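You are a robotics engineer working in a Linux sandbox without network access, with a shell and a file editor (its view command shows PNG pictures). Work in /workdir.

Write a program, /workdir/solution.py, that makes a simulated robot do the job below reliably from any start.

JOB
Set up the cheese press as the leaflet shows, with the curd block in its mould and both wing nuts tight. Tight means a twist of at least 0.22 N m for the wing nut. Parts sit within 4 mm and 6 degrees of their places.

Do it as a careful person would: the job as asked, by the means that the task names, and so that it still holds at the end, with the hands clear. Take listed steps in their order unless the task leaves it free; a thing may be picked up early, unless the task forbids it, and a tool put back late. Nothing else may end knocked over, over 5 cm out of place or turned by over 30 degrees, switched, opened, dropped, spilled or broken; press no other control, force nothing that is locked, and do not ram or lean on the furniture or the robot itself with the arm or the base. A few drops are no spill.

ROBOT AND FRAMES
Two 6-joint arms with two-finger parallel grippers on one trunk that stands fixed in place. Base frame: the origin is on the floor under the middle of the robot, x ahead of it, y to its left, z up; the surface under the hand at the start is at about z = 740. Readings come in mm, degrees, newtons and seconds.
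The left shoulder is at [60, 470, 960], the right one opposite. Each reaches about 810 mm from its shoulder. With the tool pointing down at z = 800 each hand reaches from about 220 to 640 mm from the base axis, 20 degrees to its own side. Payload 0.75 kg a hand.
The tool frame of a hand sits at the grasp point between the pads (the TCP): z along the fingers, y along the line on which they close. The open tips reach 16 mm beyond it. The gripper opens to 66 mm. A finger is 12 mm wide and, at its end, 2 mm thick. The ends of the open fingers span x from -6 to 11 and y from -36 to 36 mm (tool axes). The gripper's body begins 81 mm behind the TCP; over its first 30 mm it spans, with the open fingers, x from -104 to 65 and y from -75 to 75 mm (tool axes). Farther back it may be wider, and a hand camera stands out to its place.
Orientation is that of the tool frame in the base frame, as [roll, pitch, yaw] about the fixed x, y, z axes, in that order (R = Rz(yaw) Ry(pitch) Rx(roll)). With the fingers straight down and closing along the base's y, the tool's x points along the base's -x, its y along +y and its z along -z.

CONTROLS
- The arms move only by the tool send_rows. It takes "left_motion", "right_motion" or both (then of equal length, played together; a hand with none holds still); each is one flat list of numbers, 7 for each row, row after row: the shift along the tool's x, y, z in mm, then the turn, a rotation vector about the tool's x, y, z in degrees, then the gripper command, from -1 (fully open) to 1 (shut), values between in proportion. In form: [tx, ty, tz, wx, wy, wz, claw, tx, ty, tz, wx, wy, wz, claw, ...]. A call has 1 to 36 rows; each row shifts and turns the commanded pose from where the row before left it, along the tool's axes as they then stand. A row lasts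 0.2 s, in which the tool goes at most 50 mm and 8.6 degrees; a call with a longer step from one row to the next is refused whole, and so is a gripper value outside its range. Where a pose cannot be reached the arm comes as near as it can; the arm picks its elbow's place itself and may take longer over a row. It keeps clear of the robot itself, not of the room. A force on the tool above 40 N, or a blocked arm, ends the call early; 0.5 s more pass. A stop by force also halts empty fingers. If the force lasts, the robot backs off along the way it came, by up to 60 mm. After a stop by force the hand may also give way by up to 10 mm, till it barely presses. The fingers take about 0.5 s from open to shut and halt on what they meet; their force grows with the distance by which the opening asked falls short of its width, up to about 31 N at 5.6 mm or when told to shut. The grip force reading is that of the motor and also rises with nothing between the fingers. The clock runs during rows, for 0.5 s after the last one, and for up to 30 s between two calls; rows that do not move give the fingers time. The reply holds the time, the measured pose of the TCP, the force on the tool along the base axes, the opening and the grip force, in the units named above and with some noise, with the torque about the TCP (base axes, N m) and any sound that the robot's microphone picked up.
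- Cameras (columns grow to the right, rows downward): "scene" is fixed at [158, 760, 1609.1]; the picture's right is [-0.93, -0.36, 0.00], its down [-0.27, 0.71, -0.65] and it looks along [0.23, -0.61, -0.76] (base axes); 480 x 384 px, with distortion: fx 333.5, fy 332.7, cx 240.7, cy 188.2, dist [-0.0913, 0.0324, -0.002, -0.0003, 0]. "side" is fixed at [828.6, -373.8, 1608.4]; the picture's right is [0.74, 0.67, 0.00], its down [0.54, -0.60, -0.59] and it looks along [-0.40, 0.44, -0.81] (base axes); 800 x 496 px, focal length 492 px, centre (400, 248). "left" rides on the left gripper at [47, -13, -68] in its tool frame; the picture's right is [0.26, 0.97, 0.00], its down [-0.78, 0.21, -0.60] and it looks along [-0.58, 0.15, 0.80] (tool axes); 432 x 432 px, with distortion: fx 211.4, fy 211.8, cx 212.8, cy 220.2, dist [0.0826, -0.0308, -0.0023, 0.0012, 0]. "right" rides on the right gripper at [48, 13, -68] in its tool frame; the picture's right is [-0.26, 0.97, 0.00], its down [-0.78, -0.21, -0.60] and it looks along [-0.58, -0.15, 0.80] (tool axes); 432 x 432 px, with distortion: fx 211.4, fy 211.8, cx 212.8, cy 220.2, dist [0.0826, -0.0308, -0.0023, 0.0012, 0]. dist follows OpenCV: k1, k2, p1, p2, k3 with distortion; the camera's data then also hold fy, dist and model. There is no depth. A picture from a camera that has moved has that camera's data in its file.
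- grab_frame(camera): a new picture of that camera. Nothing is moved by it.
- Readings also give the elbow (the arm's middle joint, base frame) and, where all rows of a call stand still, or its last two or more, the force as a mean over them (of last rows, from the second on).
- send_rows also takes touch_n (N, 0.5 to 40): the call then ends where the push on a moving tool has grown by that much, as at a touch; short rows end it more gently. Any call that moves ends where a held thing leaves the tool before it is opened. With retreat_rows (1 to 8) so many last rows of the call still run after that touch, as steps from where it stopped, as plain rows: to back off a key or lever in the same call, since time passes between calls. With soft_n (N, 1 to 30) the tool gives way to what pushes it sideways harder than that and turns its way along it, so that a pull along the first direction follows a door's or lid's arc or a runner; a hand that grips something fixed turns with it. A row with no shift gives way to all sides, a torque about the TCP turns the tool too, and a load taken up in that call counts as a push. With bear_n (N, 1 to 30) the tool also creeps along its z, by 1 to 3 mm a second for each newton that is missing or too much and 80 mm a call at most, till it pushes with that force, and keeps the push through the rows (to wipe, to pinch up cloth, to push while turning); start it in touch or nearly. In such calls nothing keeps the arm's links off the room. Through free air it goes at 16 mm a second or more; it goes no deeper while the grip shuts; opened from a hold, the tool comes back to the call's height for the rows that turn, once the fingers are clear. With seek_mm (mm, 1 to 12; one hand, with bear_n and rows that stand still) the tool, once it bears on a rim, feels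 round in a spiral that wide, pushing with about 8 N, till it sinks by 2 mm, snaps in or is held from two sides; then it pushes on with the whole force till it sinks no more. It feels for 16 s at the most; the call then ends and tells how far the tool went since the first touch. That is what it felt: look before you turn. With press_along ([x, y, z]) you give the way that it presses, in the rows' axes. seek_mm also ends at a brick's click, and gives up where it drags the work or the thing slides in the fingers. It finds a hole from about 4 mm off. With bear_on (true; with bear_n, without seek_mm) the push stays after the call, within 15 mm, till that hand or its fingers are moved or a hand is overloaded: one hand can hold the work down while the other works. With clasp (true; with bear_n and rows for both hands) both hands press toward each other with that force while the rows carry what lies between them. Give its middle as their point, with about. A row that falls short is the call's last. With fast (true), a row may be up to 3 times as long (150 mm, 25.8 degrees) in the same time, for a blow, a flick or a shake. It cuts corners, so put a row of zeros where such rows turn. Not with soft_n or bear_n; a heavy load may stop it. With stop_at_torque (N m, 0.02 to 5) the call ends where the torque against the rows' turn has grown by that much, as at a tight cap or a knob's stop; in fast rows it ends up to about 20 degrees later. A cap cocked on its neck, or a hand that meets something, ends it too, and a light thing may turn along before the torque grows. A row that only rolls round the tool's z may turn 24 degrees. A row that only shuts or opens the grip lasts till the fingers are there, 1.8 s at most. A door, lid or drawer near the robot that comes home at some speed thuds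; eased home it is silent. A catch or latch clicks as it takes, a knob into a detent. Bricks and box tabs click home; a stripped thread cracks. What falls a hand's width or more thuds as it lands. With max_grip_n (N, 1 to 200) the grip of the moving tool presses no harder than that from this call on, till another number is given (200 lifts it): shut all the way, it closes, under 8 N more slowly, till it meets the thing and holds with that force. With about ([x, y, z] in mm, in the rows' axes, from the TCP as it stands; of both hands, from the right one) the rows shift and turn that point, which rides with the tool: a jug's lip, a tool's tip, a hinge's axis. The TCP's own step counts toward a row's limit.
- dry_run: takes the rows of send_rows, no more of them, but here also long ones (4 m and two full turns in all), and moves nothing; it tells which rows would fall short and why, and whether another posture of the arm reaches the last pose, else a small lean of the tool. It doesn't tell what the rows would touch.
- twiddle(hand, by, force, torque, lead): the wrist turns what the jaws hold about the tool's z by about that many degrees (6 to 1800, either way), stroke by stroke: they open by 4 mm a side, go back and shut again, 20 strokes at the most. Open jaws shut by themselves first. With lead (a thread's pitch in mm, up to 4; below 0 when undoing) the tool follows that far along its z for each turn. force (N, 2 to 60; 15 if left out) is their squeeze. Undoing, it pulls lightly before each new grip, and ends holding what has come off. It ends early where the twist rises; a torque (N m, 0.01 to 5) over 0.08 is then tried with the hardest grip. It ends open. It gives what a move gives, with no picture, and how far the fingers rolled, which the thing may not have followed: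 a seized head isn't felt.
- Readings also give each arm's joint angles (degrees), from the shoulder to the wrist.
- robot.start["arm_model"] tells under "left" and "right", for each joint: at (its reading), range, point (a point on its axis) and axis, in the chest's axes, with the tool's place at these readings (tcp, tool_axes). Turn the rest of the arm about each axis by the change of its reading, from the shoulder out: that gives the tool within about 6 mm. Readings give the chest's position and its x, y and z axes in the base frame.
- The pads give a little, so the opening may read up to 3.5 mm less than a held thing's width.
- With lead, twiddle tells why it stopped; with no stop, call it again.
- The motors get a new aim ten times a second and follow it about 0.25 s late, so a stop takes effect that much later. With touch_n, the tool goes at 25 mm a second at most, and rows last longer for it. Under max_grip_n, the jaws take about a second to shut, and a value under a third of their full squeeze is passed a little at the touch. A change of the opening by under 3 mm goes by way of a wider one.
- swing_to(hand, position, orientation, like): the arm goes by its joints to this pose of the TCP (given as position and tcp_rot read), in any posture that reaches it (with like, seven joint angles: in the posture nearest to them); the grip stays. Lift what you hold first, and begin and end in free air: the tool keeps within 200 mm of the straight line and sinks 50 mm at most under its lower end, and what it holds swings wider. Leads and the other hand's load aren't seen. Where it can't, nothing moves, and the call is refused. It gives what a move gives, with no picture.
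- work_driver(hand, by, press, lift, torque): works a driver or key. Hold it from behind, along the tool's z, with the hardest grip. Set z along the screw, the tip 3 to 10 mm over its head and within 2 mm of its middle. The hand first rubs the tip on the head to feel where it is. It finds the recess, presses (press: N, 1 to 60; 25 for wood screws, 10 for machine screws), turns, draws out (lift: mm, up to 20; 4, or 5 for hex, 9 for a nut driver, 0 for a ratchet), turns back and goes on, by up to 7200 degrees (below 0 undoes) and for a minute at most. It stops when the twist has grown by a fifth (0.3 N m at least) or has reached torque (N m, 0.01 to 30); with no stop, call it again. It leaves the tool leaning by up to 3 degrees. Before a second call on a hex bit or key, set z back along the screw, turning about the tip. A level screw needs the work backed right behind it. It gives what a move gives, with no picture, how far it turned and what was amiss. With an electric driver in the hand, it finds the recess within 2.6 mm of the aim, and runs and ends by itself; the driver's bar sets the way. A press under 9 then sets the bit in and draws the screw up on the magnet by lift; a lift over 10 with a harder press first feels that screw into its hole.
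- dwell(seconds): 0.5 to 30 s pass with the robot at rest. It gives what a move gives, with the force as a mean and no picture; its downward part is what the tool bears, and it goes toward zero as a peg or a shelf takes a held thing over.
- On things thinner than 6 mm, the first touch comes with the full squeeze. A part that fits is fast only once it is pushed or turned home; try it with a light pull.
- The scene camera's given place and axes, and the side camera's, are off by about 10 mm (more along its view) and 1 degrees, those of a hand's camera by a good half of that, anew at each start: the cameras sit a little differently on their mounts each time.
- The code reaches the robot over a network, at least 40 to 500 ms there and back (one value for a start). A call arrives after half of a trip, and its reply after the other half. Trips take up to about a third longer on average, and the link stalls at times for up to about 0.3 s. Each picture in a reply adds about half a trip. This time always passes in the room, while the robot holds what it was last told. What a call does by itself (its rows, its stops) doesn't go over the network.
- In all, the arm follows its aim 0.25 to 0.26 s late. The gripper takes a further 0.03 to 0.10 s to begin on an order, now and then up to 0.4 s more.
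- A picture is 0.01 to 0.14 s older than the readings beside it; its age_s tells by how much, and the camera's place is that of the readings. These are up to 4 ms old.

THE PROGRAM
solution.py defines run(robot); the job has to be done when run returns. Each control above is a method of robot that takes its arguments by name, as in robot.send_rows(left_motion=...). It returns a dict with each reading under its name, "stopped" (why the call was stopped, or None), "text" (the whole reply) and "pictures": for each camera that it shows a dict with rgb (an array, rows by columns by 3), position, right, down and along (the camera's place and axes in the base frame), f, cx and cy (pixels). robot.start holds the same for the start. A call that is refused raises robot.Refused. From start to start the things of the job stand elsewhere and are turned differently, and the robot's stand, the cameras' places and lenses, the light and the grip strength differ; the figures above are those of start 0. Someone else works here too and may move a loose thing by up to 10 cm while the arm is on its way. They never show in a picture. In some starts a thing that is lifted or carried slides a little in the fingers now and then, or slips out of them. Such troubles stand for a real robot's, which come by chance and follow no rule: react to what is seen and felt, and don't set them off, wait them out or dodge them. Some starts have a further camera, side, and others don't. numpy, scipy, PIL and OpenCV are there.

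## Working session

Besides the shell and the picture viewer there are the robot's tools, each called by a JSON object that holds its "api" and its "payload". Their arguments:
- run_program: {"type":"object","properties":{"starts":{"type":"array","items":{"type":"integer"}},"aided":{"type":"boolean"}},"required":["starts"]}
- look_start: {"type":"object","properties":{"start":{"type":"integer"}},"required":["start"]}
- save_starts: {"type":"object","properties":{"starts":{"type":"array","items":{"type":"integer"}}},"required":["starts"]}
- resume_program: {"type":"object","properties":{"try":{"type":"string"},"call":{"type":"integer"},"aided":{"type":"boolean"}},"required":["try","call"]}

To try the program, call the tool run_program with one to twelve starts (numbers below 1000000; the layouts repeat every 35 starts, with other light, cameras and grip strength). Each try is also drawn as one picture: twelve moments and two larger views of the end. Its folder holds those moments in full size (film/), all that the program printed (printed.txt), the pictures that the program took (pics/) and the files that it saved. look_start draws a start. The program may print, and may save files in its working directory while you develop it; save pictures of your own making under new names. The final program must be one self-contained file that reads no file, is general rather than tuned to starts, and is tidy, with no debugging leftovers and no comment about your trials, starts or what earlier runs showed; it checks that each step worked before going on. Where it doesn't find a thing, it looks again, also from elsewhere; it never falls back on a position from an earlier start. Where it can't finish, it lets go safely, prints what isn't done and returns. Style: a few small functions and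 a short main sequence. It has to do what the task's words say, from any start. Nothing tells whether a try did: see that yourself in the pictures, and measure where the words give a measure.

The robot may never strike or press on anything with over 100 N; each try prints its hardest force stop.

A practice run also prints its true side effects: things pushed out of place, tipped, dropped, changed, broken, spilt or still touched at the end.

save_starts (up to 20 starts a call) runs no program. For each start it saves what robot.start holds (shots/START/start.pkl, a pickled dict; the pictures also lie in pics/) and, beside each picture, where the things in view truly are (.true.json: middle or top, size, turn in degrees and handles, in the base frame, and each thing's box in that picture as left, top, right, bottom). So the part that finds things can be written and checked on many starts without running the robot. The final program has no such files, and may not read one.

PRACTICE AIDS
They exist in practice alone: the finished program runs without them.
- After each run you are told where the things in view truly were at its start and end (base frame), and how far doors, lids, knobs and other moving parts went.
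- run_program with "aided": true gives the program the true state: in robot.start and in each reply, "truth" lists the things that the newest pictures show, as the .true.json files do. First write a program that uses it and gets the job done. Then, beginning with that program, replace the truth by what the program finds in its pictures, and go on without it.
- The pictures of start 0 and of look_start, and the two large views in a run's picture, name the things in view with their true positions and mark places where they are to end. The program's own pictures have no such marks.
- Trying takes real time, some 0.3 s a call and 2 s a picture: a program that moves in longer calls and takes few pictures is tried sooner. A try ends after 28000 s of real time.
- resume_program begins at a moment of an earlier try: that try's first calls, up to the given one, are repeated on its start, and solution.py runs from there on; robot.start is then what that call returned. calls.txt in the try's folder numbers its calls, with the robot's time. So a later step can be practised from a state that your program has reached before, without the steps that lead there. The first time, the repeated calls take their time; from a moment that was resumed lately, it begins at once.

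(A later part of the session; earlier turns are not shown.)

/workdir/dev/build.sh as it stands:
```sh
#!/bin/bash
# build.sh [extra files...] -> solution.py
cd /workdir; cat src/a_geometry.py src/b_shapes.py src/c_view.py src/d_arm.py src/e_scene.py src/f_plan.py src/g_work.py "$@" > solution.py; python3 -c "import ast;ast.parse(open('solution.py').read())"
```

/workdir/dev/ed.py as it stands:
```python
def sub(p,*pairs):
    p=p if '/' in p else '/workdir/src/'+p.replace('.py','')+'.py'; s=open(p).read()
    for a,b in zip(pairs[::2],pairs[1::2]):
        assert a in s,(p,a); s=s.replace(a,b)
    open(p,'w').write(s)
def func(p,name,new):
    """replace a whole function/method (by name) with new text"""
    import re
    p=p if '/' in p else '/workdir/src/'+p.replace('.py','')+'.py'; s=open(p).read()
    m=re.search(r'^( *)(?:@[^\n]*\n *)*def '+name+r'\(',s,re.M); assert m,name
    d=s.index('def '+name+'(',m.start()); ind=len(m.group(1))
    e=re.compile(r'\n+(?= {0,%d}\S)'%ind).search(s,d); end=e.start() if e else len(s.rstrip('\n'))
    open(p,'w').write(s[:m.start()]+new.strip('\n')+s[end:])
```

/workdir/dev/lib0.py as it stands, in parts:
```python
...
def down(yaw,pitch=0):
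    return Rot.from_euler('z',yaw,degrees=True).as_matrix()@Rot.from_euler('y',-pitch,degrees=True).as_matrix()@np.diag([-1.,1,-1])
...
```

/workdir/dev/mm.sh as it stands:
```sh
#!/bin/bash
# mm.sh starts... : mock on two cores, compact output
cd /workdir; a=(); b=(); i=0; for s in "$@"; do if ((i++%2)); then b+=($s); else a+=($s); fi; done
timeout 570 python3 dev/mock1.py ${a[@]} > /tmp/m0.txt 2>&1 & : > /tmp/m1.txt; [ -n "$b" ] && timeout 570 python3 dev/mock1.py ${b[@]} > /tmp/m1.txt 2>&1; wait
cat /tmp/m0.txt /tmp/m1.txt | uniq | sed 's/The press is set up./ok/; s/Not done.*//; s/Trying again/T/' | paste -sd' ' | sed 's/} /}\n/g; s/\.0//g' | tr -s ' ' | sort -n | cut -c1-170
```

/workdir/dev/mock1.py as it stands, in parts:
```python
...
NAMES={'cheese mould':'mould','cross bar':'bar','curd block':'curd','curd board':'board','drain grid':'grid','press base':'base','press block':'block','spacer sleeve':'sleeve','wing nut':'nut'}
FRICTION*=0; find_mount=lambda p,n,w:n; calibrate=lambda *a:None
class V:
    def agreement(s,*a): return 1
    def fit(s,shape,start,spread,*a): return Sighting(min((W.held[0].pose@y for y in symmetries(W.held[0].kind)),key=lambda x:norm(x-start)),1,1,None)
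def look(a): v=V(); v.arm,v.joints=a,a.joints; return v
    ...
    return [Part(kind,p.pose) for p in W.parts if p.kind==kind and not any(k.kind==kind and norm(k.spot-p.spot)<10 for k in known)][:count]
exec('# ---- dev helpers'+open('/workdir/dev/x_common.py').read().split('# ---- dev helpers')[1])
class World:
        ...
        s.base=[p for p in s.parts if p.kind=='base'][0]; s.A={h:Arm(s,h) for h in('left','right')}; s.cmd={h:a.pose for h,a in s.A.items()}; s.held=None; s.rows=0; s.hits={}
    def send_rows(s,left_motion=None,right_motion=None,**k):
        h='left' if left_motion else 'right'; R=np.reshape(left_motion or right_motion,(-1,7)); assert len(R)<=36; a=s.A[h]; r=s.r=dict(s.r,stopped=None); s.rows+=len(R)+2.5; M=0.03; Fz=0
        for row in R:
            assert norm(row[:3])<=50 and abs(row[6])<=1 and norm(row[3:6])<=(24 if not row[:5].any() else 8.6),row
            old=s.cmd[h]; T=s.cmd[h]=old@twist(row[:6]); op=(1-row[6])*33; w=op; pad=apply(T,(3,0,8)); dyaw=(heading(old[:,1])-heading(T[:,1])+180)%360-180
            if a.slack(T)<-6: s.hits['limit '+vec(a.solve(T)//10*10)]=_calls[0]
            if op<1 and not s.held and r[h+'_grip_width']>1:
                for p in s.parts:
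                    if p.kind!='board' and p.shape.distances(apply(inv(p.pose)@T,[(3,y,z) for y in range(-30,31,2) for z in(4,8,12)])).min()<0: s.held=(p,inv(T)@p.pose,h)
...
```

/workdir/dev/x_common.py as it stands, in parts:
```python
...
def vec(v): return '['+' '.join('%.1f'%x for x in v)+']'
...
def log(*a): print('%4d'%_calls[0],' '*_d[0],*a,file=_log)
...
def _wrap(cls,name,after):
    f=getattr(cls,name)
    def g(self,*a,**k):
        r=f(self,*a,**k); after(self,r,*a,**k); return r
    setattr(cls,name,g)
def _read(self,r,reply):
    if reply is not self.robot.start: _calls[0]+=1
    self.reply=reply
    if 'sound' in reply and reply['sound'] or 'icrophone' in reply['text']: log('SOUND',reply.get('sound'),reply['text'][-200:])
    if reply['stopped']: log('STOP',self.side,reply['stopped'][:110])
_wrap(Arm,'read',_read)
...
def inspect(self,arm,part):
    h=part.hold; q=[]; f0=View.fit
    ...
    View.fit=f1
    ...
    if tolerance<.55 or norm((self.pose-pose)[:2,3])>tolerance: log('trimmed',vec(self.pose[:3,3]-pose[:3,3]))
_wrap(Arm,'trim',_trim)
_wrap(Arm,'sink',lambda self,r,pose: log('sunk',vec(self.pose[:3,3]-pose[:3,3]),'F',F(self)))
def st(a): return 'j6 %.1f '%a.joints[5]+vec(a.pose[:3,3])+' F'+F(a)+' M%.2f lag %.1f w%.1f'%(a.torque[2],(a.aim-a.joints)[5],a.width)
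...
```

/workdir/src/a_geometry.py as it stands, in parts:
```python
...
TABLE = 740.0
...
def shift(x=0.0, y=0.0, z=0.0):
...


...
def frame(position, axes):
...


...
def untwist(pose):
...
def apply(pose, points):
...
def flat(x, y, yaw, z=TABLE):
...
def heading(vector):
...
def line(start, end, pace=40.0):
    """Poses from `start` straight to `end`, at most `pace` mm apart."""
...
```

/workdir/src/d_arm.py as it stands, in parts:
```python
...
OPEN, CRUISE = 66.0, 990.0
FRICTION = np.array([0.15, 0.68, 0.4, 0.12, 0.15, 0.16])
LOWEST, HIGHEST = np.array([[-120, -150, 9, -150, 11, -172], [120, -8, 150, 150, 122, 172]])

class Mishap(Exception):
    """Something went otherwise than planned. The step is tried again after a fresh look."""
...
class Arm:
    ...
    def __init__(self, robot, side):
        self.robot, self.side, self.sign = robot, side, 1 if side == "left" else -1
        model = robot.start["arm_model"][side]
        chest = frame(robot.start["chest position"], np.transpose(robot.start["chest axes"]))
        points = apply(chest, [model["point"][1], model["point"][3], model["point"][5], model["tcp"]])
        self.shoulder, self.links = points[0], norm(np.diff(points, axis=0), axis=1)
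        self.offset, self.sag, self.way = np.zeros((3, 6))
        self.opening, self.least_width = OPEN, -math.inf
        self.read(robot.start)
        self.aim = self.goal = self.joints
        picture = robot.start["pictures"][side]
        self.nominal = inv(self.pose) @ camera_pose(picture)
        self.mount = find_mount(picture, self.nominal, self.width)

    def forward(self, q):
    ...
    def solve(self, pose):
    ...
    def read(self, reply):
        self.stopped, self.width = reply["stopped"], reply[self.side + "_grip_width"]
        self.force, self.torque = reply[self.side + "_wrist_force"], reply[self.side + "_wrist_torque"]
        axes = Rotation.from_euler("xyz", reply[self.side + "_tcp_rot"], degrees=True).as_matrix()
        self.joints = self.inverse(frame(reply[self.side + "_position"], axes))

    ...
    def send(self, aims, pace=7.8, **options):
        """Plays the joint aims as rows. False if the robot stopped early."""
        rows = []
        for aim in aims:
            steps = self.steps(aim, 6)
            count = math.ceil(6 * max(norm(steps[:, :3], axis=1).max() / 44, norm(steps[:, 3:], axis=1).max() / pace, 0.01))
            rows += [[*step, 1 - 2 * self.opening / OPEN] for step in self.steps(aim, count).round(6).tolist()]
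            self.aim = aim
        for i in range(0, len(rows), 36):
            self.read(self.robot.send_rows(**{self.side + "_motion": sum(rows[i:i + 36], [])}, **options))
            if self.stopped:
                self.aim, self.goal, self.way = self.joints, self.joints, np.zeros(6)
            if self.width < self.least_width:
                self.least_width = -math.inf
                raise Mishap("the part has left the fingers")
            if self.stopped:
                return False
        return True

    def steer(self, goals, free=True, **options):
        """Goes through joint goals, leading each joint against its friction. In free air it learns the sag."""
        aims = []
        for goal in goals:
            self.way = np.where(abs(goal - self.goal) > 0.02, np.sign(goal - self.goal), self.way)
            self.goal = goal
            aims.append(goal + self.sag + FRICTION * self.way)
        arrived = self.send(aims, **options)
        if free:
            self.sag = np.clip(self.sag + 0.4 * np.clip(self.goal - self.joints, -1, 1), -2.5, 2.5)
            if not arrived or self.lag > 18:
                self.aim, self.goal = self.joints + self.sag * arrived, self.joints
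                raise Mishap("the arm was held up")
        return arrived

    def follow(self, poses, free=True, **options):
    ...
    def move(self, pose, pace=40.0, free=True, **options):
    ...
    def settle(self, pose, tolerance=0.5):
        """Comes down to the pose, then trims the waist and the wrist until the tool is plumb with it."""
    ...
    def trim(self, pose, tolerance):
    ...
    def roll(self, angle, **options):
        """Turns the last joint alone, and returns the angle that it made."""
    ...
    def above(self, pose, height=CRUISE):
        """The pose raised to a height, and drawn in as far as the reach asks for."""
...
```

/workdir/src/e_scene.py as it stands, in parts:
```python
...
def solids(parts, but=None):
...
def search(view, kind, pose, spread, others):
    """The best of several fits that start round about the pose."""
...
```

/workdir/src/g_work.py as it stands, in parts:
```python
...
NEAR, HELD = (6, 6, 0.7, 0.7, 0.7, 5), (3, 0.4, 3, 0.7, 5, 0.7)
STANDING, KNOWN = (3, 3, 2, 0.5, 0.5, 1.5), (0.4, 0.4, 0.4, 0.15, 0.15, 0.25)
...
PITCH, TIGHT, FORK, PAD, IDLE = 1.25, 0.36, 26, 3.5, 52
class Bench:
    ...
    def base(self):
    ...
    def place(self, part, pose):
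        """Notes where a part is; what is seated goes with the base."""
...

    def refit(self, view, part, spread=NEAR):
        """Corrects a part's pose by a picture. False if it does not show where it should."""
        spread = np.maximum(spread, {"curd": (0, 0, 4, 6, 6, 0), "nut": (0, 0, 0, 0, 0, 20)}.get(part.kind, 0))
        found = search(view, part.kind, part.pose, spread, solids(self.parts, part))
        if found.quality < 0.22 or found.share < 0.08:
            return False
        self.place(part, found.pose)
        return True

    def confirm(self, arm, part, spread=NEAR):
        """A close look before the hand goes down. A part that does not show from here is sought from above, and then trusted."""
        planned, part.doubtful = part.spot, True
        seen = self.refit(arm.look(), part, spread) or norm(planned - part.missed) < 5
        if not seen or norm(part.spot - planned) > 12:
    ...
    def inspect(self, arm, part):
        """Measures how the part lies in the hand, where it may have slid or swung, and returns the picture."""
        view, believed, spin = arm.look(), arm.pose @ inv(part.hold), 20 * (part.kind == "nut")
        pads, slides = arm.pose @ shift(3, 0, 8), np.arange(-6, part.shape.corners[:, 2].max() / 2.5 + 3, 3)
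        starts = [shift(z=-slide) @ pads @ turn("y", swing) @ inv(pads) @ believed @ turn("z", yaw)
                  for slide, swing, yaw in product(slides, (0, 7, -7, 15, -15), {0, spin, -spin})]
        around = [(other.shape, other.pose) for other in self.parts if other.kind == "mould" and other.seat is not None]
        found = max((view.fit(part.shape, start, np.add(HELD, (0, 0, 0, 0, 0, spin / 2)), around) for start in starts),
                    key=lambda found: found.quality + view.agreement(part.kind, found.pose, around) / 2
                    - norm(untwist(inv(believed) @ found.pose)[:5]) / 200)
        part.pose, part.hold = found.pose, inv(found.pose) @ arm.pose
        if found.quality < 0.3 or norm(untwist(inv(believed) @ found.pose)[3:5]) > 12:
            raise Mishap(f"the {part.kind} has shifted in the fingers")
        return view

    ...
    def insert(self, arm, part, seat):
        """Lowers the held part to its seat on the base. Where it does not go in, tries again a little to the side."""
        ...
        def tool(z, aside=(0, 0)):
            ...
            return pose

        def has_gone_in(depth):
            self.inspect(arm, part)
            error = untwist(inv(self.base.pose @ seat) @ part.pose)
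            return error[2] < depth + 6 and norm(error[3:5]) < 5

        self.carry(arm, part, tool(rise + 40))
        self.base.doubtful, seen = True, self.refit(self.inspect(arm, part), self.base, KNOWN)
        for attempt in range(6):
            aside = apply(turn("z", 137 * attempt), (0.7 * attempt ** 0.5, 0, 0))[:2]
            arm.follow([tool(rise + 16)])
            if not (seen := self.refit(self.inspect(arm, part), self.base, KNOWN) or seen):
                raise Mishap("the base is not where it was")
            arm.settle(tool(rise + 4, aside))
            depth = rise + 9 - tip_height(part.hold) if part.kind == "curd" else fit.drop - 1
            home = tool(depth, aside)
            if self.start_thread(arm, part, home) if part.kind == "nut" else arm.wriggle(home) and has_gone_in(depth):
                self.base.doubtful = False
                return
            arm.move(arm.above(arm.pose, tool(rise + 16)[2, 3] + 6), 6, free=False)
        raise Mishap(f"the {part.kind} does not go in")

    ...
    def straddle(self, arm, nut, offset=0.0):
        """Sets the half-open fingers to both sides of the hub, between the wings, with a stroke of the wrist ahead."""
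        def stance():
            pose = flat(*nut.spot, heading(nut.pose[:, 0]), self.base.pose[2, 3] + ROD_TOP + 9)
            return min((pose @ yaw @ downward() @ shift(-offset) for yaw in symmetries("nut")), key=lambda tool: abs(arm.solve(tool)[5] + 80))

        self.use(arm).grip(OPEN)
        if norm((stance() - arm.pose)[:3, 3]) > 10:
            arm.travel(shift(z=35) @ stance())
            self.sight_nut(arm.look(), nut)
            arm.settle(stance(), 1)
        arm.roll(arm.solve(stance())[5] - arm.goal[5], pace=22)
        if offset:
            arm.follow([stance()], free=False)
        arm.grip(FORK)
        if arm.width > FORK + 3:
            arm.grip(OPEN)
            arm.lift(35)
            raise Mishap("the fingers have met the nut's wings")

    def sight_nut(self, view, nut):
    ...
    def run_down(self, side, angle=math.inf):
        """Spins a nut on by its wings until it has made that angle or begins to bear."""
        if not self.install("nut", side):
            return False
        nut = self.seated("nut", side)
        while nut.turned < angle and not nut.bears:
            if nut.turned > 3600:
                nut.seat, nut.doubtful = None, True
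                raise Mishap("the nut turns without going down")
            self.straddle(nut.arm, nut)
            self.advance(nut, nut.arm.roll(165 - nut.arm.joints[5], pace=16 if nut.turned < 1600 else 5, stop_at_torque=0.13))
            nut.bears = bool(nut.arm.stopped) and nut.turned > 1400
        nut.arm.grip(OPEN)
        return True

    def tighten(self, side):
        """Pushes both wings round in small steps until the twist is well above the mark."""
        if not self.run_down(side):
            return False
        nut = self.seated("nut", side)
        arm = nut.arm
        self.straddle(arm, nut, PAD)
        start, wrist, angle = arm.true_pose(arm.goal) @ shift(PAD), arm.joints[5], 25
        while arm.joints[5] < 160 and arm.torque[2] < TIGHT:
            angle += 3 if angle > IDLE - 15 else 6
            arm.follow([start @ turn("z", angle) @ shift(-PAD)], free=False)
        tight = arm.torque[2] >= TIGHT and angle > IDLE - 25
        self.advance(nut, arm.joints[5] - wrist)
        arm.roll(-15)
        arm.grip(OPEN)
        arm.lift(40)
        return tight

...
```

```bash
cd /workdir; cat > /tmp/p.py <<'EOF'
import sys; sys.path.insert(0,'dev')
from ed import *
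sub('d_arm',
'''        self.opening, self.least_width = OPEN, -math.inf
''','''        self.opening, self.least_width, self.aligned = OPEN, -math.inf, False
''',
'''        self.stopped, self.width = reply["stopped"], reply[self.side + "_grip_width"]
''','''        self.stopped = bool(reply["stopped"]) or "out of reach" in reply["text"]
        self.width, self.posture = reply[self.side + "_grip_width"], reply[self.side + "_joint angles"]
''',
'''                self.aim, self.goal, self.way = self.joints, self.joints, np.zeros(6)
''','''                self.aim, self.goal, self.way, self.aligned = self.joints, self.joints, np.zeros(6), False
''',
'''                self.aim, self.goal = self.joints + self.sag * arrived, self.joints
''','''                self.aim, self.goal, self.aligned = self.joints + self.sag * arrived, self.joints, False
''',
'''        self.offset, self.sag, self.way = np.zeros((3, 6))
''','''        self.offset, self.way, self.sag = np.zeros(6), np.zeros(6), np.array(SAG)
''',
'''FRICTION = np.array([0.15, 0.68, 0.4, 0.12, 0.15, 0.16])
''','''SAG, FRICTION = np.array([(0, -0.85, -0.55, 0, 0, 0), (0.15, 0.68, 0.4, 0.12, 0.15, 0.16)])
''')
func('d_arm','travel','''
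    def align(self):
        """Rows count from the robot's own command, which is unknown at first and after a stop. A swing sets it outright."""
        self.move(self.above(self.pose), free=False)
        pose = self.forward(self.aim)
        with suppress(self.robot.Refused):
            self.read(self.robot.swing_to(hand=self.side, position=pose[:3, 3].tolist(), like=self.posture,
                                          orientation=Rotation.from_matrix(pose[:3, :3]).as_euler("xyz", degrees=True).tolist()))
            self.aligned = True

    def travel(self, pose):
        """Up, across at cruising height, and down."""
        if not self.aligned:
            self.align()
        up, over = self.above(self.pose), self.above(pose)
        return self.follow(line(self.pose, up) + [over] + line(over, pose))
''')
func('g_work','refit','''
    def refit(self, view, part, spread=NEAR):
        """Corrects a part's pose by a picture. False if it does not show where it should, None if that place is hidden."""
        pose = part.pose
        if spread != KNOWN and part.kind != "curd" and pose[2, 3] < TABLE + 6 and pose[2, 2] > 0.995:
            pose = flat(*part.spot, heading(pose[:, 0]))
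        spread = np.maximum(spread, {"curd": (0, 0, 4, 6, 6, 0), "nut": (0, 0, 0, 0, 0, 20)}.get(part.kind, 0))
        found = search(view, part.kind, pose, spread, solids(self.parts, part))
        if found.quality < 0.22 or found.share < 0.08:
            return False if found.share > 0.15 else None
        self.place(part, found.pose)
        return True
''')
sub('g_work',
'np.arange(-6, part.shape','np.arange(-3, part.shape',
'''        around = [(other.shape, other.pose) for other in self.parts if other.kind == "mould" and other.seat is not None]
        found = max((view.fit(part.shape, start, np.add(HELD, (0, 0, 0, 0, 0, spin / 2)), around) for start in starts),
                    key=lambda found: found.quality + view.agreement(part.kind, found.pose, around) / 2
                    - norm(untwist(inv(believed) @ found.pose)[:5]) / 200)
''','''        colour, freedom = (0, 80) if part.kind == "block" else (0.5, 200)
        found = max((view.fit(part.shape, start, np.add(HELD, (0, 0, 0, 0, 0, spin / 2))) for start in starts),
                    key=lambda found: found.quality + colour * view.agreement(part.kind, found.pose)
                    - norm(untwist(inv(believed) @ found.pose)[:5]) / freedom)
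''',
'error[2] < depth + 6 and norm(error[3:5]) < 5','error[2] < depth + 5 and norm(error[3:5]) < 4',
'''        self.base.doubtful, seen = True, self.refit(self.inspect(arm, part), self.base, KNOWN)
''','''        self.base.doubtful, seen = True, [self.refit(self.inspect(arm, part), self.base, KNOWN)]
''',
'''            if not (seen := self.refit(self.inspect(arm, part), self.base, KNOWN) or seen):
                raise Mishap("the base is not where it was")
''','''            seen.append(self.refit(self.inspect(arm, part), self.base, KNOWN))
            if False in seen and True not in seen:
                self.miss(self.base)
''',
'''                self.base.doubtful = False
                return
''','''                if part.kind == "curd":
                    arm.trim(tool(depth), 0.7)
                self.base.doubtful = False
                return
''',
'''        if norm((stance() - arm.pose)[:3, 3]) > 10:
            arm.travel(shift(z=35) @ stance())
            self.sight_nut(arm.look(), nut)
            arm.settle(stance(), 1)
        arm.roll(arm.solve(stance())[5] - arm.goal[5], pace=22)
        if offset:
            arm.follow([stance()], free=False)
''','''        if offset or not arm.aligned or norm((stance() - arm.pose)[:3, 3]) > 8:
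            arm.travel(shift(z=35) @ stance())
            self.sight_nut(arm.look(), nut)
            arm.settle(stance(), 1)
        else:
            arm.roll(arm.solve(stance())[5] - arm.goal[5], pace=22)
''',
'bool(nut.arm.stopped)','nut.arm.stopped',
'''        while arm.joints[5] < 160 and arm.torque[2] < TIGHT:
''','''        while arm.joints[5] < 160 and arm.torque[2] < TIGHT and norm(apply(arm.pose, (PAD, 0, 0))[:2] - nut.spot) < 6:
''')
func('g_work','confirm','''
    def miss(self, part):
        """A part that does not show from close by is sought from above. If it is there after all, it is trusted next time."""
        if norm(part.spot - part.missed) > 5:
            part.missed = part.spot
            raise Mishap(f"the {part.kind} does not show where it was")

    def confirm(self, arm, part, spread=NEAR):
        """A close look before the hand goes down."""
        planned, part.doubtful = part.spot, True
        if not self.refit(arm.look(), part, spread):
            self.miss(part)
        if norm(part.spot - planned) > 12:
            raise Mishap(f"the {part.kind} has moved")
''')
sub('dev/mock1.py','''    def send_rows(s,''','''    def swing_to(s,hand,position,orientation,like): s.cmd[hand]=frame(position,Rotation.from_euler('xyz',orientation,degrees=True).as_matrix()); return dict(s.r,stopped=None)
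    def send_rows(s,''','FRICTION*=0;','FRICTION*=0; SAG*=0;')
sub('dev/x_common.py',"""    if reply['stopped']: log('STOP',self.side,reply['stopped'][:110])""","""    if self.stopped: log('STOP',self.side,(reply['stopped'] or [l for l in reply['text'].split('\\n') if 'out of reach' in l][0])[:150])""",
"_wrap(Arm,'trim',_trim)","_wrap(Arm,'trim',_trim)\n_wrap(Arm,'align',lambda self,r: log('aligned',self.aligned,vec(self.goal-self.joints),vec(self.sag)))")
EOF
python3 /tmp/p.py && dev/build.sh && dev/mm.sh 4 6 7 8; grep -h "is not where" runs/02*/trace.txt | awk '{print $4,$5}' | sort | uniq -c
```

```text
4 ok calls 542 sim 715 cpu 15 picks 10 tows 2 pulls 1 {}
6 ok calls 544 sim 719 cpu 18 picks 11 tows 2 pulls 0 {}
7 ok calls 619 sim 810 cpu 26 picks 13 tows 2 pulls 2 {'curd hits grid': 37}
8 ok calls 528 sim 699 cpu 14 picks 10 tows 2 pulls 0 {}
     17 nut is
     14 the bar
      6 the base
      2 the block
      7 the curd
      1 the grid
      3 the mould
     49 the nut
      4 the sleeve
```

```bash
cd /workdir; dev/build.sh dev/x_common.py
```

```text
(no output)
```

{"api": "run_program", "payload": {"starts": [39,41,42,43,44], "aided": true}}

```text
start 39: the program ran to its end; ended at 262 s after 154 calls; force stops 0; side effects: none; picture: runs/029_start39/film.png
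truly, at the start (base frame, mm): press base middle [480.0, -18.0, 827.0], turned -90.0 degrees; drain grid middle [305.0, 23.0, 746.0], turned -117.0 degrees; cheese mould middle [423.0, 225.0, 765.0], turned 166.0 degrees; curd block middle [495.0, 482.0, 767.0], turned 1.0 degrees; press block middle [476.0, -233.0, 760.0], turned 49.0 degrees; cross bar middle [602.0, -1.0, 749.0], turned -86.0 degrees; spacer sleeve middle [284.0, -150.0, 750.0], turned -58.0 degrees; spacer sleeve middle [606.0, -325.0, 750.0], turned -2.0 degrees; wing nut middle [488.0, -363.0, 752.0], turned 24.0 degrees; wing nut middle [328.0, -307.0, 752.0], turned 166.0 degrees
truly, at the end (base frame, mm): press base middle [337.0, -56.0, 827.0], turned -49.0 degrees; drain grid middle [336.0, -57.0, 781.0], turned -49.0 degrees; cheese mould middle [343.0, -50.0, 818.0], turned -51.0 degrees; curd block middle [495.0, 482.0, 767.0], turned 1.0 degrees; press block middle [476.0, -233.0, 760.0], turned 49.0 degrees; cross bar middle [602.0, -1.0, 749.0], turned -86.0 degrees; spacer sleeve middle [284.0, -150.0, 750.0], turned -58.0 degrees; spacer sleeve middle [606.0, -325.0, 750.0], turned -2.0 degrees; wing nut middle [488.0, -363.0, 752.0], turned 24.0 degrees; wing nut middle [328.0, -307.0, 752.0], turned 166.0 degrees; curd board middle [550.0, 407.0, 746.0], turned -102.0 degrees
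Trying again: the part has left the fingers.
Gave up: the mould is out of reach. Not done: fit the mould, fit the curd, fit the block, fit the bar, fit the right sleeve, fit the left sleeve, screw on the right nut, screw on the left nut, tighten the left nut, tighten the right nut, check the left nut, check the right nut.

start 41: the program ran to its end; ended at 1265 s after 736 calls; force stops 0; side effects: none; picture: runs/029_start41/film.png
truly, at the start (base frame, mm): press base middle [400.0, -73.0, 827.0], turned 2.0 degrees; drain grid middle [473.0, 87.0, 746.0], turned -141.0 degrees; cheese mould middle [409.0, 237.0, 765.0], turned 111.0 degrees; curd block middle [591.0, 313.0, 760.0], turned 36.0 degrees; press block middle [333.0, 95.0, 760.0], turned -47.0 degrees; cross bar middle [684.0, -293.0, 749.0], turned -12.0 degrees; spacer sleeve middle [409.0, -324.0, 750.0], turned 98.0 degrees; spacer sleeve middle [278.0, -221.0, 750.0], turned -66.0 degrees; wing nut middle [579.0, -185.0, 752.0], turned -148.0 degrees; wing nut middle [456.0, -255.0, 752.0], turned 115.0 degrees
truly, at the end (base frame, mm): press base middle [333.0, -56.0, 827.0], turned -48.0 degrees; drain grid middle [334.0, -58.0, 781.0], turned 131.0 degrees; cheese mould middle [332.0, -56.0, 812.0], turned -49.0 degrees; curd block middle [334.0, -57.0, 807.0], turned -48.0 degrees; press block middle [334.0, -57.0, 847.0], turned -49.0 degrees; cross bar middle [334.0, -57.0, 876.0], turned -49.0 degrees; spacer sleeve middle [392.0, -123.0, 895.0], turned 140.0 degrees; spacer sleeve middle [275.0, 9.0, 895.0], turned 3.0 degrees; wing nut middle [275.0, 9.0, 917.0], turned -68.0 degrees; wing nut middle [392.0, -122.0, 917.0], turned -127.0 degrees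; curd board middle [470.0, 420.0, 746.0], turned -90.0 degrees
Trying again: the grid cannot reach its seat in this grip.
The press is set up.

start 42: the program ran to its end; ended at 590 s after 426 calls; force stops 0; side effects: cp mould is still touched; picture: runs/029_start42/film.png
truly, at the start (base frame, mm): press base middle [496.0, 85.0, 827.0], turned -94.0 degrees; drain grid middle [534.0, 346.0, 746.0], turned 164.0 degrees; cheese mould middle [395.0, 318.0, 765.0], turned 28.0 degrees; curd block middle [536.0, 288.0, 768.0], turned 30.0 degrees; press block middle [530.0, -289.0, 760.0], turned 14.0 degrees; cross bar middle [705.0, -195.0, 749.0], turned 91.0 degrees; spacer sleeve middle [408.0, -87.0, 750.0], turned 23.0 degrees; spacer sleeve middle [462.0, -164.0, 750.0], turned 89.0 degrees; wing nut middle [346.0, 199.0, 752.0], turned -3.0 degrees; wing nut middle [395.0, -190.0, 752.0], turned 66.0 degrees; curd board middle [470.0, 470.0, 746.0], turned -90.0 degrees; leaflet middle [720.0, 193.0, 873.0], turned -86.0 degrees
truly, at the end (base frame, mm): press base middle [341.0, -54.0, 827.0], turned -54.0 degrees; drain grid middle [341.0, -55.0, 781.0], turned 126.0 degrees; cheese mould middle [293.0, 482.0, 984.0], turned -1.0 degrees; curd block middle [341.0, -54.0, 807.0], turned -54.0 degrees; press block middle [488.0, 79.0, 760.0], turned 143.0 degrees; cross bar middle [705.0, -195.0, 749.0], turned 91.0 degrees; spacer sleeve middle [312.0, -247.0, 750.0], turned 64.0 degrees; spacer sleeve middle [367.0, -309.0, 750.0], turned 120.0 degrees; wing nut middle [346.0, 199.0, 752.0], turned -3.0 degrees; wing nut middle [425.0, -237.0, 748.0], turned 66.0 degrees; curd board middle [470.0, 470.0, 746.0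], turned -90.0 degrees
Trying again: the part has left the fingers.
Trying again: the part has left the fingers.
Trying again: the grid cannot reach its seat in this grip.
Trying again: the part has left the fingers.
Gave up: the block is out of reach. Not done: fit the block, fit the bar, fit the right sleeve, fit the left sleeve, screw on the right nut, screw on the left nut, tighten the left nut, tighten the right nut, check the left nut, check the right nut.

start 43: the program ran to its end; ended at 1212 s after 818 calls; force stops 0; side effects: none; picture: runs/029_start43/film.png
truly, at the start (base frame, mm): press base middle [401.0, -17.0, 827.0], turned -50.0 degrees; drain grid middle [636.0, 206.0, 746.0], turned 10.0 degrees; cheese mould middle [389.0, 223.0, 765.0], turned -177.0 degrees; curd block middle [434.0, 375.0, 772.0], turned -174.0 degrees; press block middle [526.0, -240.0, 760.0], turned -12.0 degrees; cross bar middle [653.0, -451.0, 749.0], turned 74.0 degrees; spacer sleeve middle [630.0, -281.0, 750.0], turned 105.0 degrees; spacer sleeve middle [416.0, -260.0, 750.0], turned 116.0 degrees; wing nut middle [597.0, -20.0, 752.0], turned 59.0 degrees; wing nut middle [267.0, -309.0, 752.0], turned 76.0 degrees; curd board middle [457.0, 338.0, 746.0], turned -73.0 degrees
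truly, at the end (base frame, mm): press base middle [338.0, -51.0, 827.0], turned -51.0 degrees; drain grid middle [338.0, -51.0, 781.0], turned -51.0 degrees; cheese mould middle [339.0, -50.0, 812.0], turned 129.0 degrees; curd block middle [340.0, -50.0, 807.0], turned 129.0 degrees; press block middle [339.0, -48.0, 847.0], turned -51.0 degrees; cross bar middle [339.0, -51.0, 876.0], turned -51.0 degrees; spacer sleeve middle [282.0, 16.0, 894.0], turned 149.0 degrees; spacer sleeve middle [394.0, -119.0, 895.0], turned 152.0 degrees; wing nut middle [283.0, 17.0, 916.0], turned 170.0 degrees; wing nut middle [394.0, -119.0, 917.0], turned -84.0 degrees; curd board middle [457.0, 338.0, 746.0], turned -73.0 degrees
Trying again: the grid was not caught.
Trying again: the grid cannot reach its seat in this grip.
The press is set up.

start 44: the program ran to its end; ended at 1180 s after 667 calls; force stops 0; side effects: none; picture: runs/029_start44/film.png
truly, at the start (base frame, mm): press base middle [428.0, -19.0, 827.0], turned -44.0 degrees; drain grid middle [546.0, 216.0, 746.0], turned -112.0 degrees; cheese mould middle [417.0, 257.0, 765.0], turned 10.0 degrees; curd block middle [545.0, 205.0, 772.0], turned -139.0 degrees; press block middle [449.0, -232.0, 760.0], turned -87.0 degrees; cross bar middle [414.0, -475.0, 749.0], turned 131.0 degrees; spacer sleeve middle [607.0, -57.0, 750.0], turned 118.0 degrees; spacer sleeve middle [388.0, -206.0, 750.0], turned -129.0 degrees; wing nut middle [561.0, -252.0, 752.0], turned 10.0 degrees; wing nut middle [316.0, -233.0, 752.0], turned 12.0 degrees
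truly, at the end (base frame, mm): press base middle [335.0, -47.0, 827.0], turned -50.0 degrees; drain grid middle [335.0, -49.0, 781.0], turned 130.0 degrees; cheese mould middle [335.0, -47.0, 812.0], turned -49.0 degrees; curd block middle [334.0, -45.0, 807.0], turned 131.0 degrees; press block middle [336.0, -45.0, 847.0], turned -49.0 degrees; cross bar middle [335.0, -48.0, 876.0], turned 131.0 degrees; spacer sleeve middle [278.0, 19.0, 895.0], turned 159.0 degrees; spacer sleeve middle [392.0, -115.0, 895.0], turned -30.0 degrees; wing nut middle [392.0, -114.0, 917.0], turned -157.0 degrees; wing nut middle [278.0, 20.0, 917.0], turned 101.0 degrees; curd board middle [470.0, 370.0, 746.0], turned -90.0 degrees
Trying again: the base does not show where it was.
The press is set up.
```

```bash
cd /workdir; cut -c1-190 runs/029_start39/trace.txt | tail -42; echo; grep -n -B12 -A14 '!!' runs/029_start42/trace.txt | grep -v 'sunk\|wrigg\|trimmed' | cut -c1-190 | sed 's/^[0-9]*[-:]//'
```

```text
  57    sunk [-0.9 -0.2 -0.7] F [1.1 -0.4 1.3]
  75   relocate base(359,-22,740|150 t0)
  78    see base [0.3 14.4 0.7 -0.1 0.9 -5.1] q0.54 sh0.89 
  78    at base(351,-35,741|144 t1) [([351.0, -36.0, 827.0], -36.0, 0)]
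  78   tow R c2.9 ->(334,-49,740|-50 t0)
  80    see base [0.2 -0.5 -0.7 -0.3 0.0 -0.5] q0.54 sh0.31 
  83    sunk [-1.1 0.5 -0.5] F [0.6 -0.1 1.6]
 101   relocate base(334,-49,740|130 t0)
 103    see base [-6.1 2.0 0.7 -0.2 0.6 1.7] q0.50 sh0.65 
 103    at base(337,-55,741|132 t1) [([337.0, -56.0, 827.0], -49.0, 0)]
 103  persist install grid
 106   see base [2.0 2.5 2.1 0.6 -1.0 -0.5] q0.72 sh0.49 
 106   pick grid(270,233,740|-95 t1) L20 c1.8 ->(337,-55,776|-48 t1)
 108    see grid [-1.3 -3.0 -0.3 -1.1 1.0 -0.1] q0.85 sh0.69 
 112    sunk [1.3 0.7 0.4] F [0.3 -0.8 5.2]
 114   insert
 117    held [-0.8 0.2 1.3 -0.4 0.4 0.0] w 57.0 q0.68 true[4.9 1.1 94.0] y0 t1 err[-0.7 -0.8 -0.6]
 117    see base [0.0 0.0 0.3 0.0 0.0 0.0] q0.50 sh0.10 true[4.9 1.1 94.0] y0 t1 err[-0.8 -0.9 -0.9]
 119    held [-0.1 0.3 -0.3 -0.2 -0.5 -0.4] w 57.0 q0.71 true[3.6 -0.5 71.0] y0 t0 err[-1.1 -0.1 -1.7]
 119    see base [-0.0 0.0 -0.2 -0.0 0.0 0.0] q0.65 sh0.15 true[3.6 -0.5 71.0] y0 t0 err[-1.1 -0.2 -1.4]
 120    sunk [-0.6 0.6 -0.5] F [-0.4 2.4 0.4]
 127    trimmed [-0.0 0.5 -4.6]
 130    sunk [1.6 -2.1 0.5] F [-0.5 -1.0 1.7]
 131    held [0.0 -0.0 -0.0 -0.2 -0.1 -0.1] w 57.0 q0.70 true[-0.1 1.4 45.0] y0 t1 err[-1.7 -0.6 -0.8]
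 134   see base [-0.2 0.2 0.2 0.0 -0.0 -0.0] q0.49 sh0.42 
 134   CHECK grid [0.6 -1.2 -1.6 -0.4 0.4 -0.0] q0.88 sh0.61 true[-0.1 1.4 35.0] y0 t0 err[-0.6 -0.2 -1.6]
 134  persist install mould
 136   see base [-0.1 -0.5 -0.8 -0.1 0.1 0.2] q0.62 sh0.52 
 136   pick mould(421,226,740|167 t0) L10 c0.4 ->(334,-55,790|-49 t1)
 138    see mould [-2.3 -2.8 0.7 -0.6 0.7 -0.2] q0.63 sh0.82 
 143    sunk [-0.7 0.2 -0.4] F [-1.6 0.1 1.1]
 145   insert
 146    STOP left stopped in row 25 (left hand): the held thing left the tool; the commanded pose is now the measured one
 146    !! Mishap the part has left the fingers 
 147   relocate mould(346,-42,740|-55 t0)
 149    aligned True [-0.0 0.7 -1.3 -0.3 0.8 0.3] [-0.0 -1.1 -0.4 0.2 0.2 -0.1]
 152    see mould [9.7 -0.1 1.7 0.8 -0.0 3.4] q0.46 sh0.49 
 152    at mould(351,-50,742|-51 t1) [([343.0, -50.0, 818.0], -51.0, 11)]
 152   draw_near mould(351,-50,742|-51 t1)
 152    !! Stuck the mould is out of reach 
 152  withdraw
 154  cpu 43

   0  persist survey
   0   survey
   2    aligned True [-0.0 0.0 0.0 0.1 0.0 -0.0] [0.0 -0.8 -0.6 0.0 0.0 0.0]
   5    aligned True [-0.0 0.2 0.0 0.0 0.1 0.1] [0.0 -0.8 -0.6 0.0 0.0 0.0]
  30   leaflet(709,196,742|-86 t1) base(487,87,740|86 t0) bar(697,-191,740|91 t0) board(459,473,740|0 t0) mould(385,321,740|29 t0) curd(528,294,747|30 t9) grid(524,349,740|164 t0) block(52
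  30  persist uncover_grid
  30   pick curd(528,294,747|30 t9) L0 c4.3 ->(270,170,740|-55 t0)
  33    see curd [-0.8 1.1 -0.2 2.0 -1.2 0.4] q0.65 sh1.00 
  39   put_down
  40    STOP left stopped in row 3 (left hand): the held thing left the tool; the commanded pose is now the measured one
  40    !! Mishap the part has left the fingers 
  41   relocate curd(529,297,740|30 t0)
  43    aligned True [-0.3 0.2 0.0 -0.1 0.3 0.1] [0.1 -1.2 -0.2 0.2 -0.3 -0.2]
  45    see curd [-2.8 3.9 6.7 4.9 -8.5 1.0] q0.75 sh0.98 
  45    at curd(524,299,747|31 t10) [([532.0, 293.0, 768.0], 30.0, 10)]
  45   pick curd(524,299,747|31 t10) L0 c4.3 ->(270,170,740|-55 t0)
  47    see curd [-0.9 2.1 0.4 2.2 0.2 -0.6] q0.66 sh1.00 
  62   put_down
  75    see curd [1.7 -2.2 -0.0 -0.1 -1.5 0.0] q0.62 sh1.00 
  75   relocate grid(524,349,740|164 t0)
  77    see grid [0.8 -1.9 -0.7 -0.1 -0.4 -0.5] q0.71 sh1.00 
  77    at grid(524,351,739|163 t0) [([534.0, 348.0, 746.0], 163.0, 0)]
  77  persist fetch_base
  77   pick nut(388,-188,740|66 t0) R0 c0.4 ->(390,-250,740|34 t0)
  80    see nut [-0.2 -0.0 -0.7 -0.4 0.4 -0.1] q0.44 sh1.00 
  85   put_down
  86    STOP right stopped in row 10 (right hand): the held thing left the tool; the commanded pose is now the measured one
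  86    !! Mishap the part has left the fingers 
  87   relocate nut(390,-239,740|40 t0)
  89    aligned True [-0.1 1.4 -0.7 0.1 0.4 0.0] [-0.0 -1.6 0.3 -0.3 -0.4 0.2]
  91    see nut [-4.6 11.6 -0.1 -0.0 -0.0 4.4] q0.00 sh1.00 
  91    MISS [([346.0, 199.0, 752.0], -3.0, 0), ([425.0, -237.0, 748.0], 66.0, 119)]
  93    at nut(416,-234,740|64 t0) [([346.0, 199.0, 752.0], -3.0, 0), ([425.0, -237.0, 748.0], 66.0, 119)]
  93   pick sleeve(455,-161,740|1 t0) R0 c1.2 ->(360,-310,740|28 t0)
  95    see sleeve [-0.5 -0.2 -0.8 0.0 -0.7 -2.7] q0.65 sh1.00 
 107   put_down
 123    see sleeve [0.9 1.2 -0.8 -0.0 -0.6 -2.0] q0.74 sh1.00 
 123   pick sleeve(400,-85,740|0 t0) R0 c1.3 ->(300,-250,740|43 t0)
 125    see sleeve [0.0 -0.0 -0.8 -0.2 -0.6 -0.4] q0.70 sh1.00 
-
 258    held [-0.6 -0.3 0.8 -0.7 0.2 0.2] w 56.8 q0.75 true[-0.4 -2.2 76.0] y0 t1 err[-0.2 0.5 -1.2]
 258    see base [-0.1 0.1 0.0 -0.0 0.0 0.0] q0.36 sh0.17 true[-0.4 -2.2 76.0] y0 t1 err[-0.1 0.4 -1.3]
 270    held [1.2 0.3 -3.0 0.3 -10.3 -0.6] w 57.3 q0.78 true[-2.2 0.4 45.0] y-1 t11 err[-0.9 0.0 -2.1]
 273    held [0.1 0.0 -0.0 0.1 -0.1 -0.0] w 57.3 q0.82 true[-4.0 -2.1 76.0] y1 t1 err[-0.6 0.0 -2.3]
 273    see base [-0.0 0.2 -0.2 -0.0 -0.0 -0.1] q0.45 sh0.17 true[-4.0 -2.1 76.0] y1 t1 err[-0.5 -0.2 -2.0]
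 285    held [0.6 -0.1 -2.1 -0.2 -4.9 0.1] w 57.0 q0.85 true[0.6 0.8 44.0] y0 t5 err[-1.0 0.1 -1.6]
 285    !! Mishap the grid cannot reach its seat in this grip 
 286   put_down
 300    see grid [1.8 0.4 -1.0 -0.4 0.1 0.2] q0.95 sh0.82 
 300   relocate base(331,-54,741|126 t0)
 303    see base [0.4 -2.4 -1.1 -0.6 0.1 0.2] q0.52 sh0.67 
 303    at base(333,-52,740|127 t1) [([341.0, -54.0, 827.0], -54.0, 0)]
 306   see base [-0.1 1.9 1.6 0.6 -0.2 -0.3] q0.54 sh0.51 
 306   pick grid(453,167,739|-83 t0) L20 c1.8 ->(333,-52,775|-53 t1)
 308    see grid [1.4 -0.7 -0.8 0.3 -0.3 -0.1] q0.89 sh0.85 
 318   insert
 320    held [0.2 0.2 -1.4 -0.0 -2.7 0.2] w 57.0 q0.74 true[5.7 4.5 97.0] y0 t2 err[-1.0 0.1 -1.5]
 320    see base [-0.0 0.2 -0.1 -0.0 0.0 0.1] q0.44 sh0.15 true[5.7 4.5 97.0] y0 t2 err[-1.0 -0.1 -1.4]
 322    held [-0.1 -0.0 0.2 -0.4 -0.1 -0.0] w 57.0 q0.81 true[3.6 -0.1 74.0] y0 t1 err[-1.4 -0.1 -1.9]
-
 395    held [0.1 0.1 2.1 -0.3 0.7 -0.1] w 45.9 q0.42 true[1.4 0.2 73.0] y0 t1 err[-1.2 0.1 1.3]
 399   see base [-1.1 0.3 0.1 0.1 -0.2 -0.1] q0.23 sh0.53 
 399   CHECK curd [-0.6 0.1 0.6 0.2 0.1 0.6] q0.52 sh0.84 true[0.0 0.0 47.0] y0 t0 err[0.6 0.0 0.6]
 399  persist install block
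 402   see base [1.0 -1.6 -2.3 0.0 0.3 0.4] q0.68 sh0.46 
 402   pick block(524,-285,740|16 t0) R0 c0.5 ->(332,-54,828|126 t0)
 404    see block [-0.4 -0.4 -0.7 0.3 -0.7 -0.8] q0.64 sh1.00 
 418   insert
 419    STOP right stopped in row 29 (right hand): the held thing left the tool; the commanded pose is now the measured one
 419    !! Mishap the part has left the fingers 
 420   relocate block(345,-58,740|123 t0)
 422    aligned True [0.5 0.7 0.3 0.2 0.7 0.0] [-0.3 -1.4 -0.1 -0.1 -0.9 0.0]
 424    see block [-29.8 23.6 -0.1 -0.1 -0.1 3.6] q0.60 sh0.13 
 424    at block(341,-96,740|127 t0) [([488.0, 79.0, 760.0], 143.0, 0)]
 424   draw_near block(341,-96,740|127 t0)
 424    !! Stuck the block is out of reach 
 424  withdraw
 426  cpu 84
```

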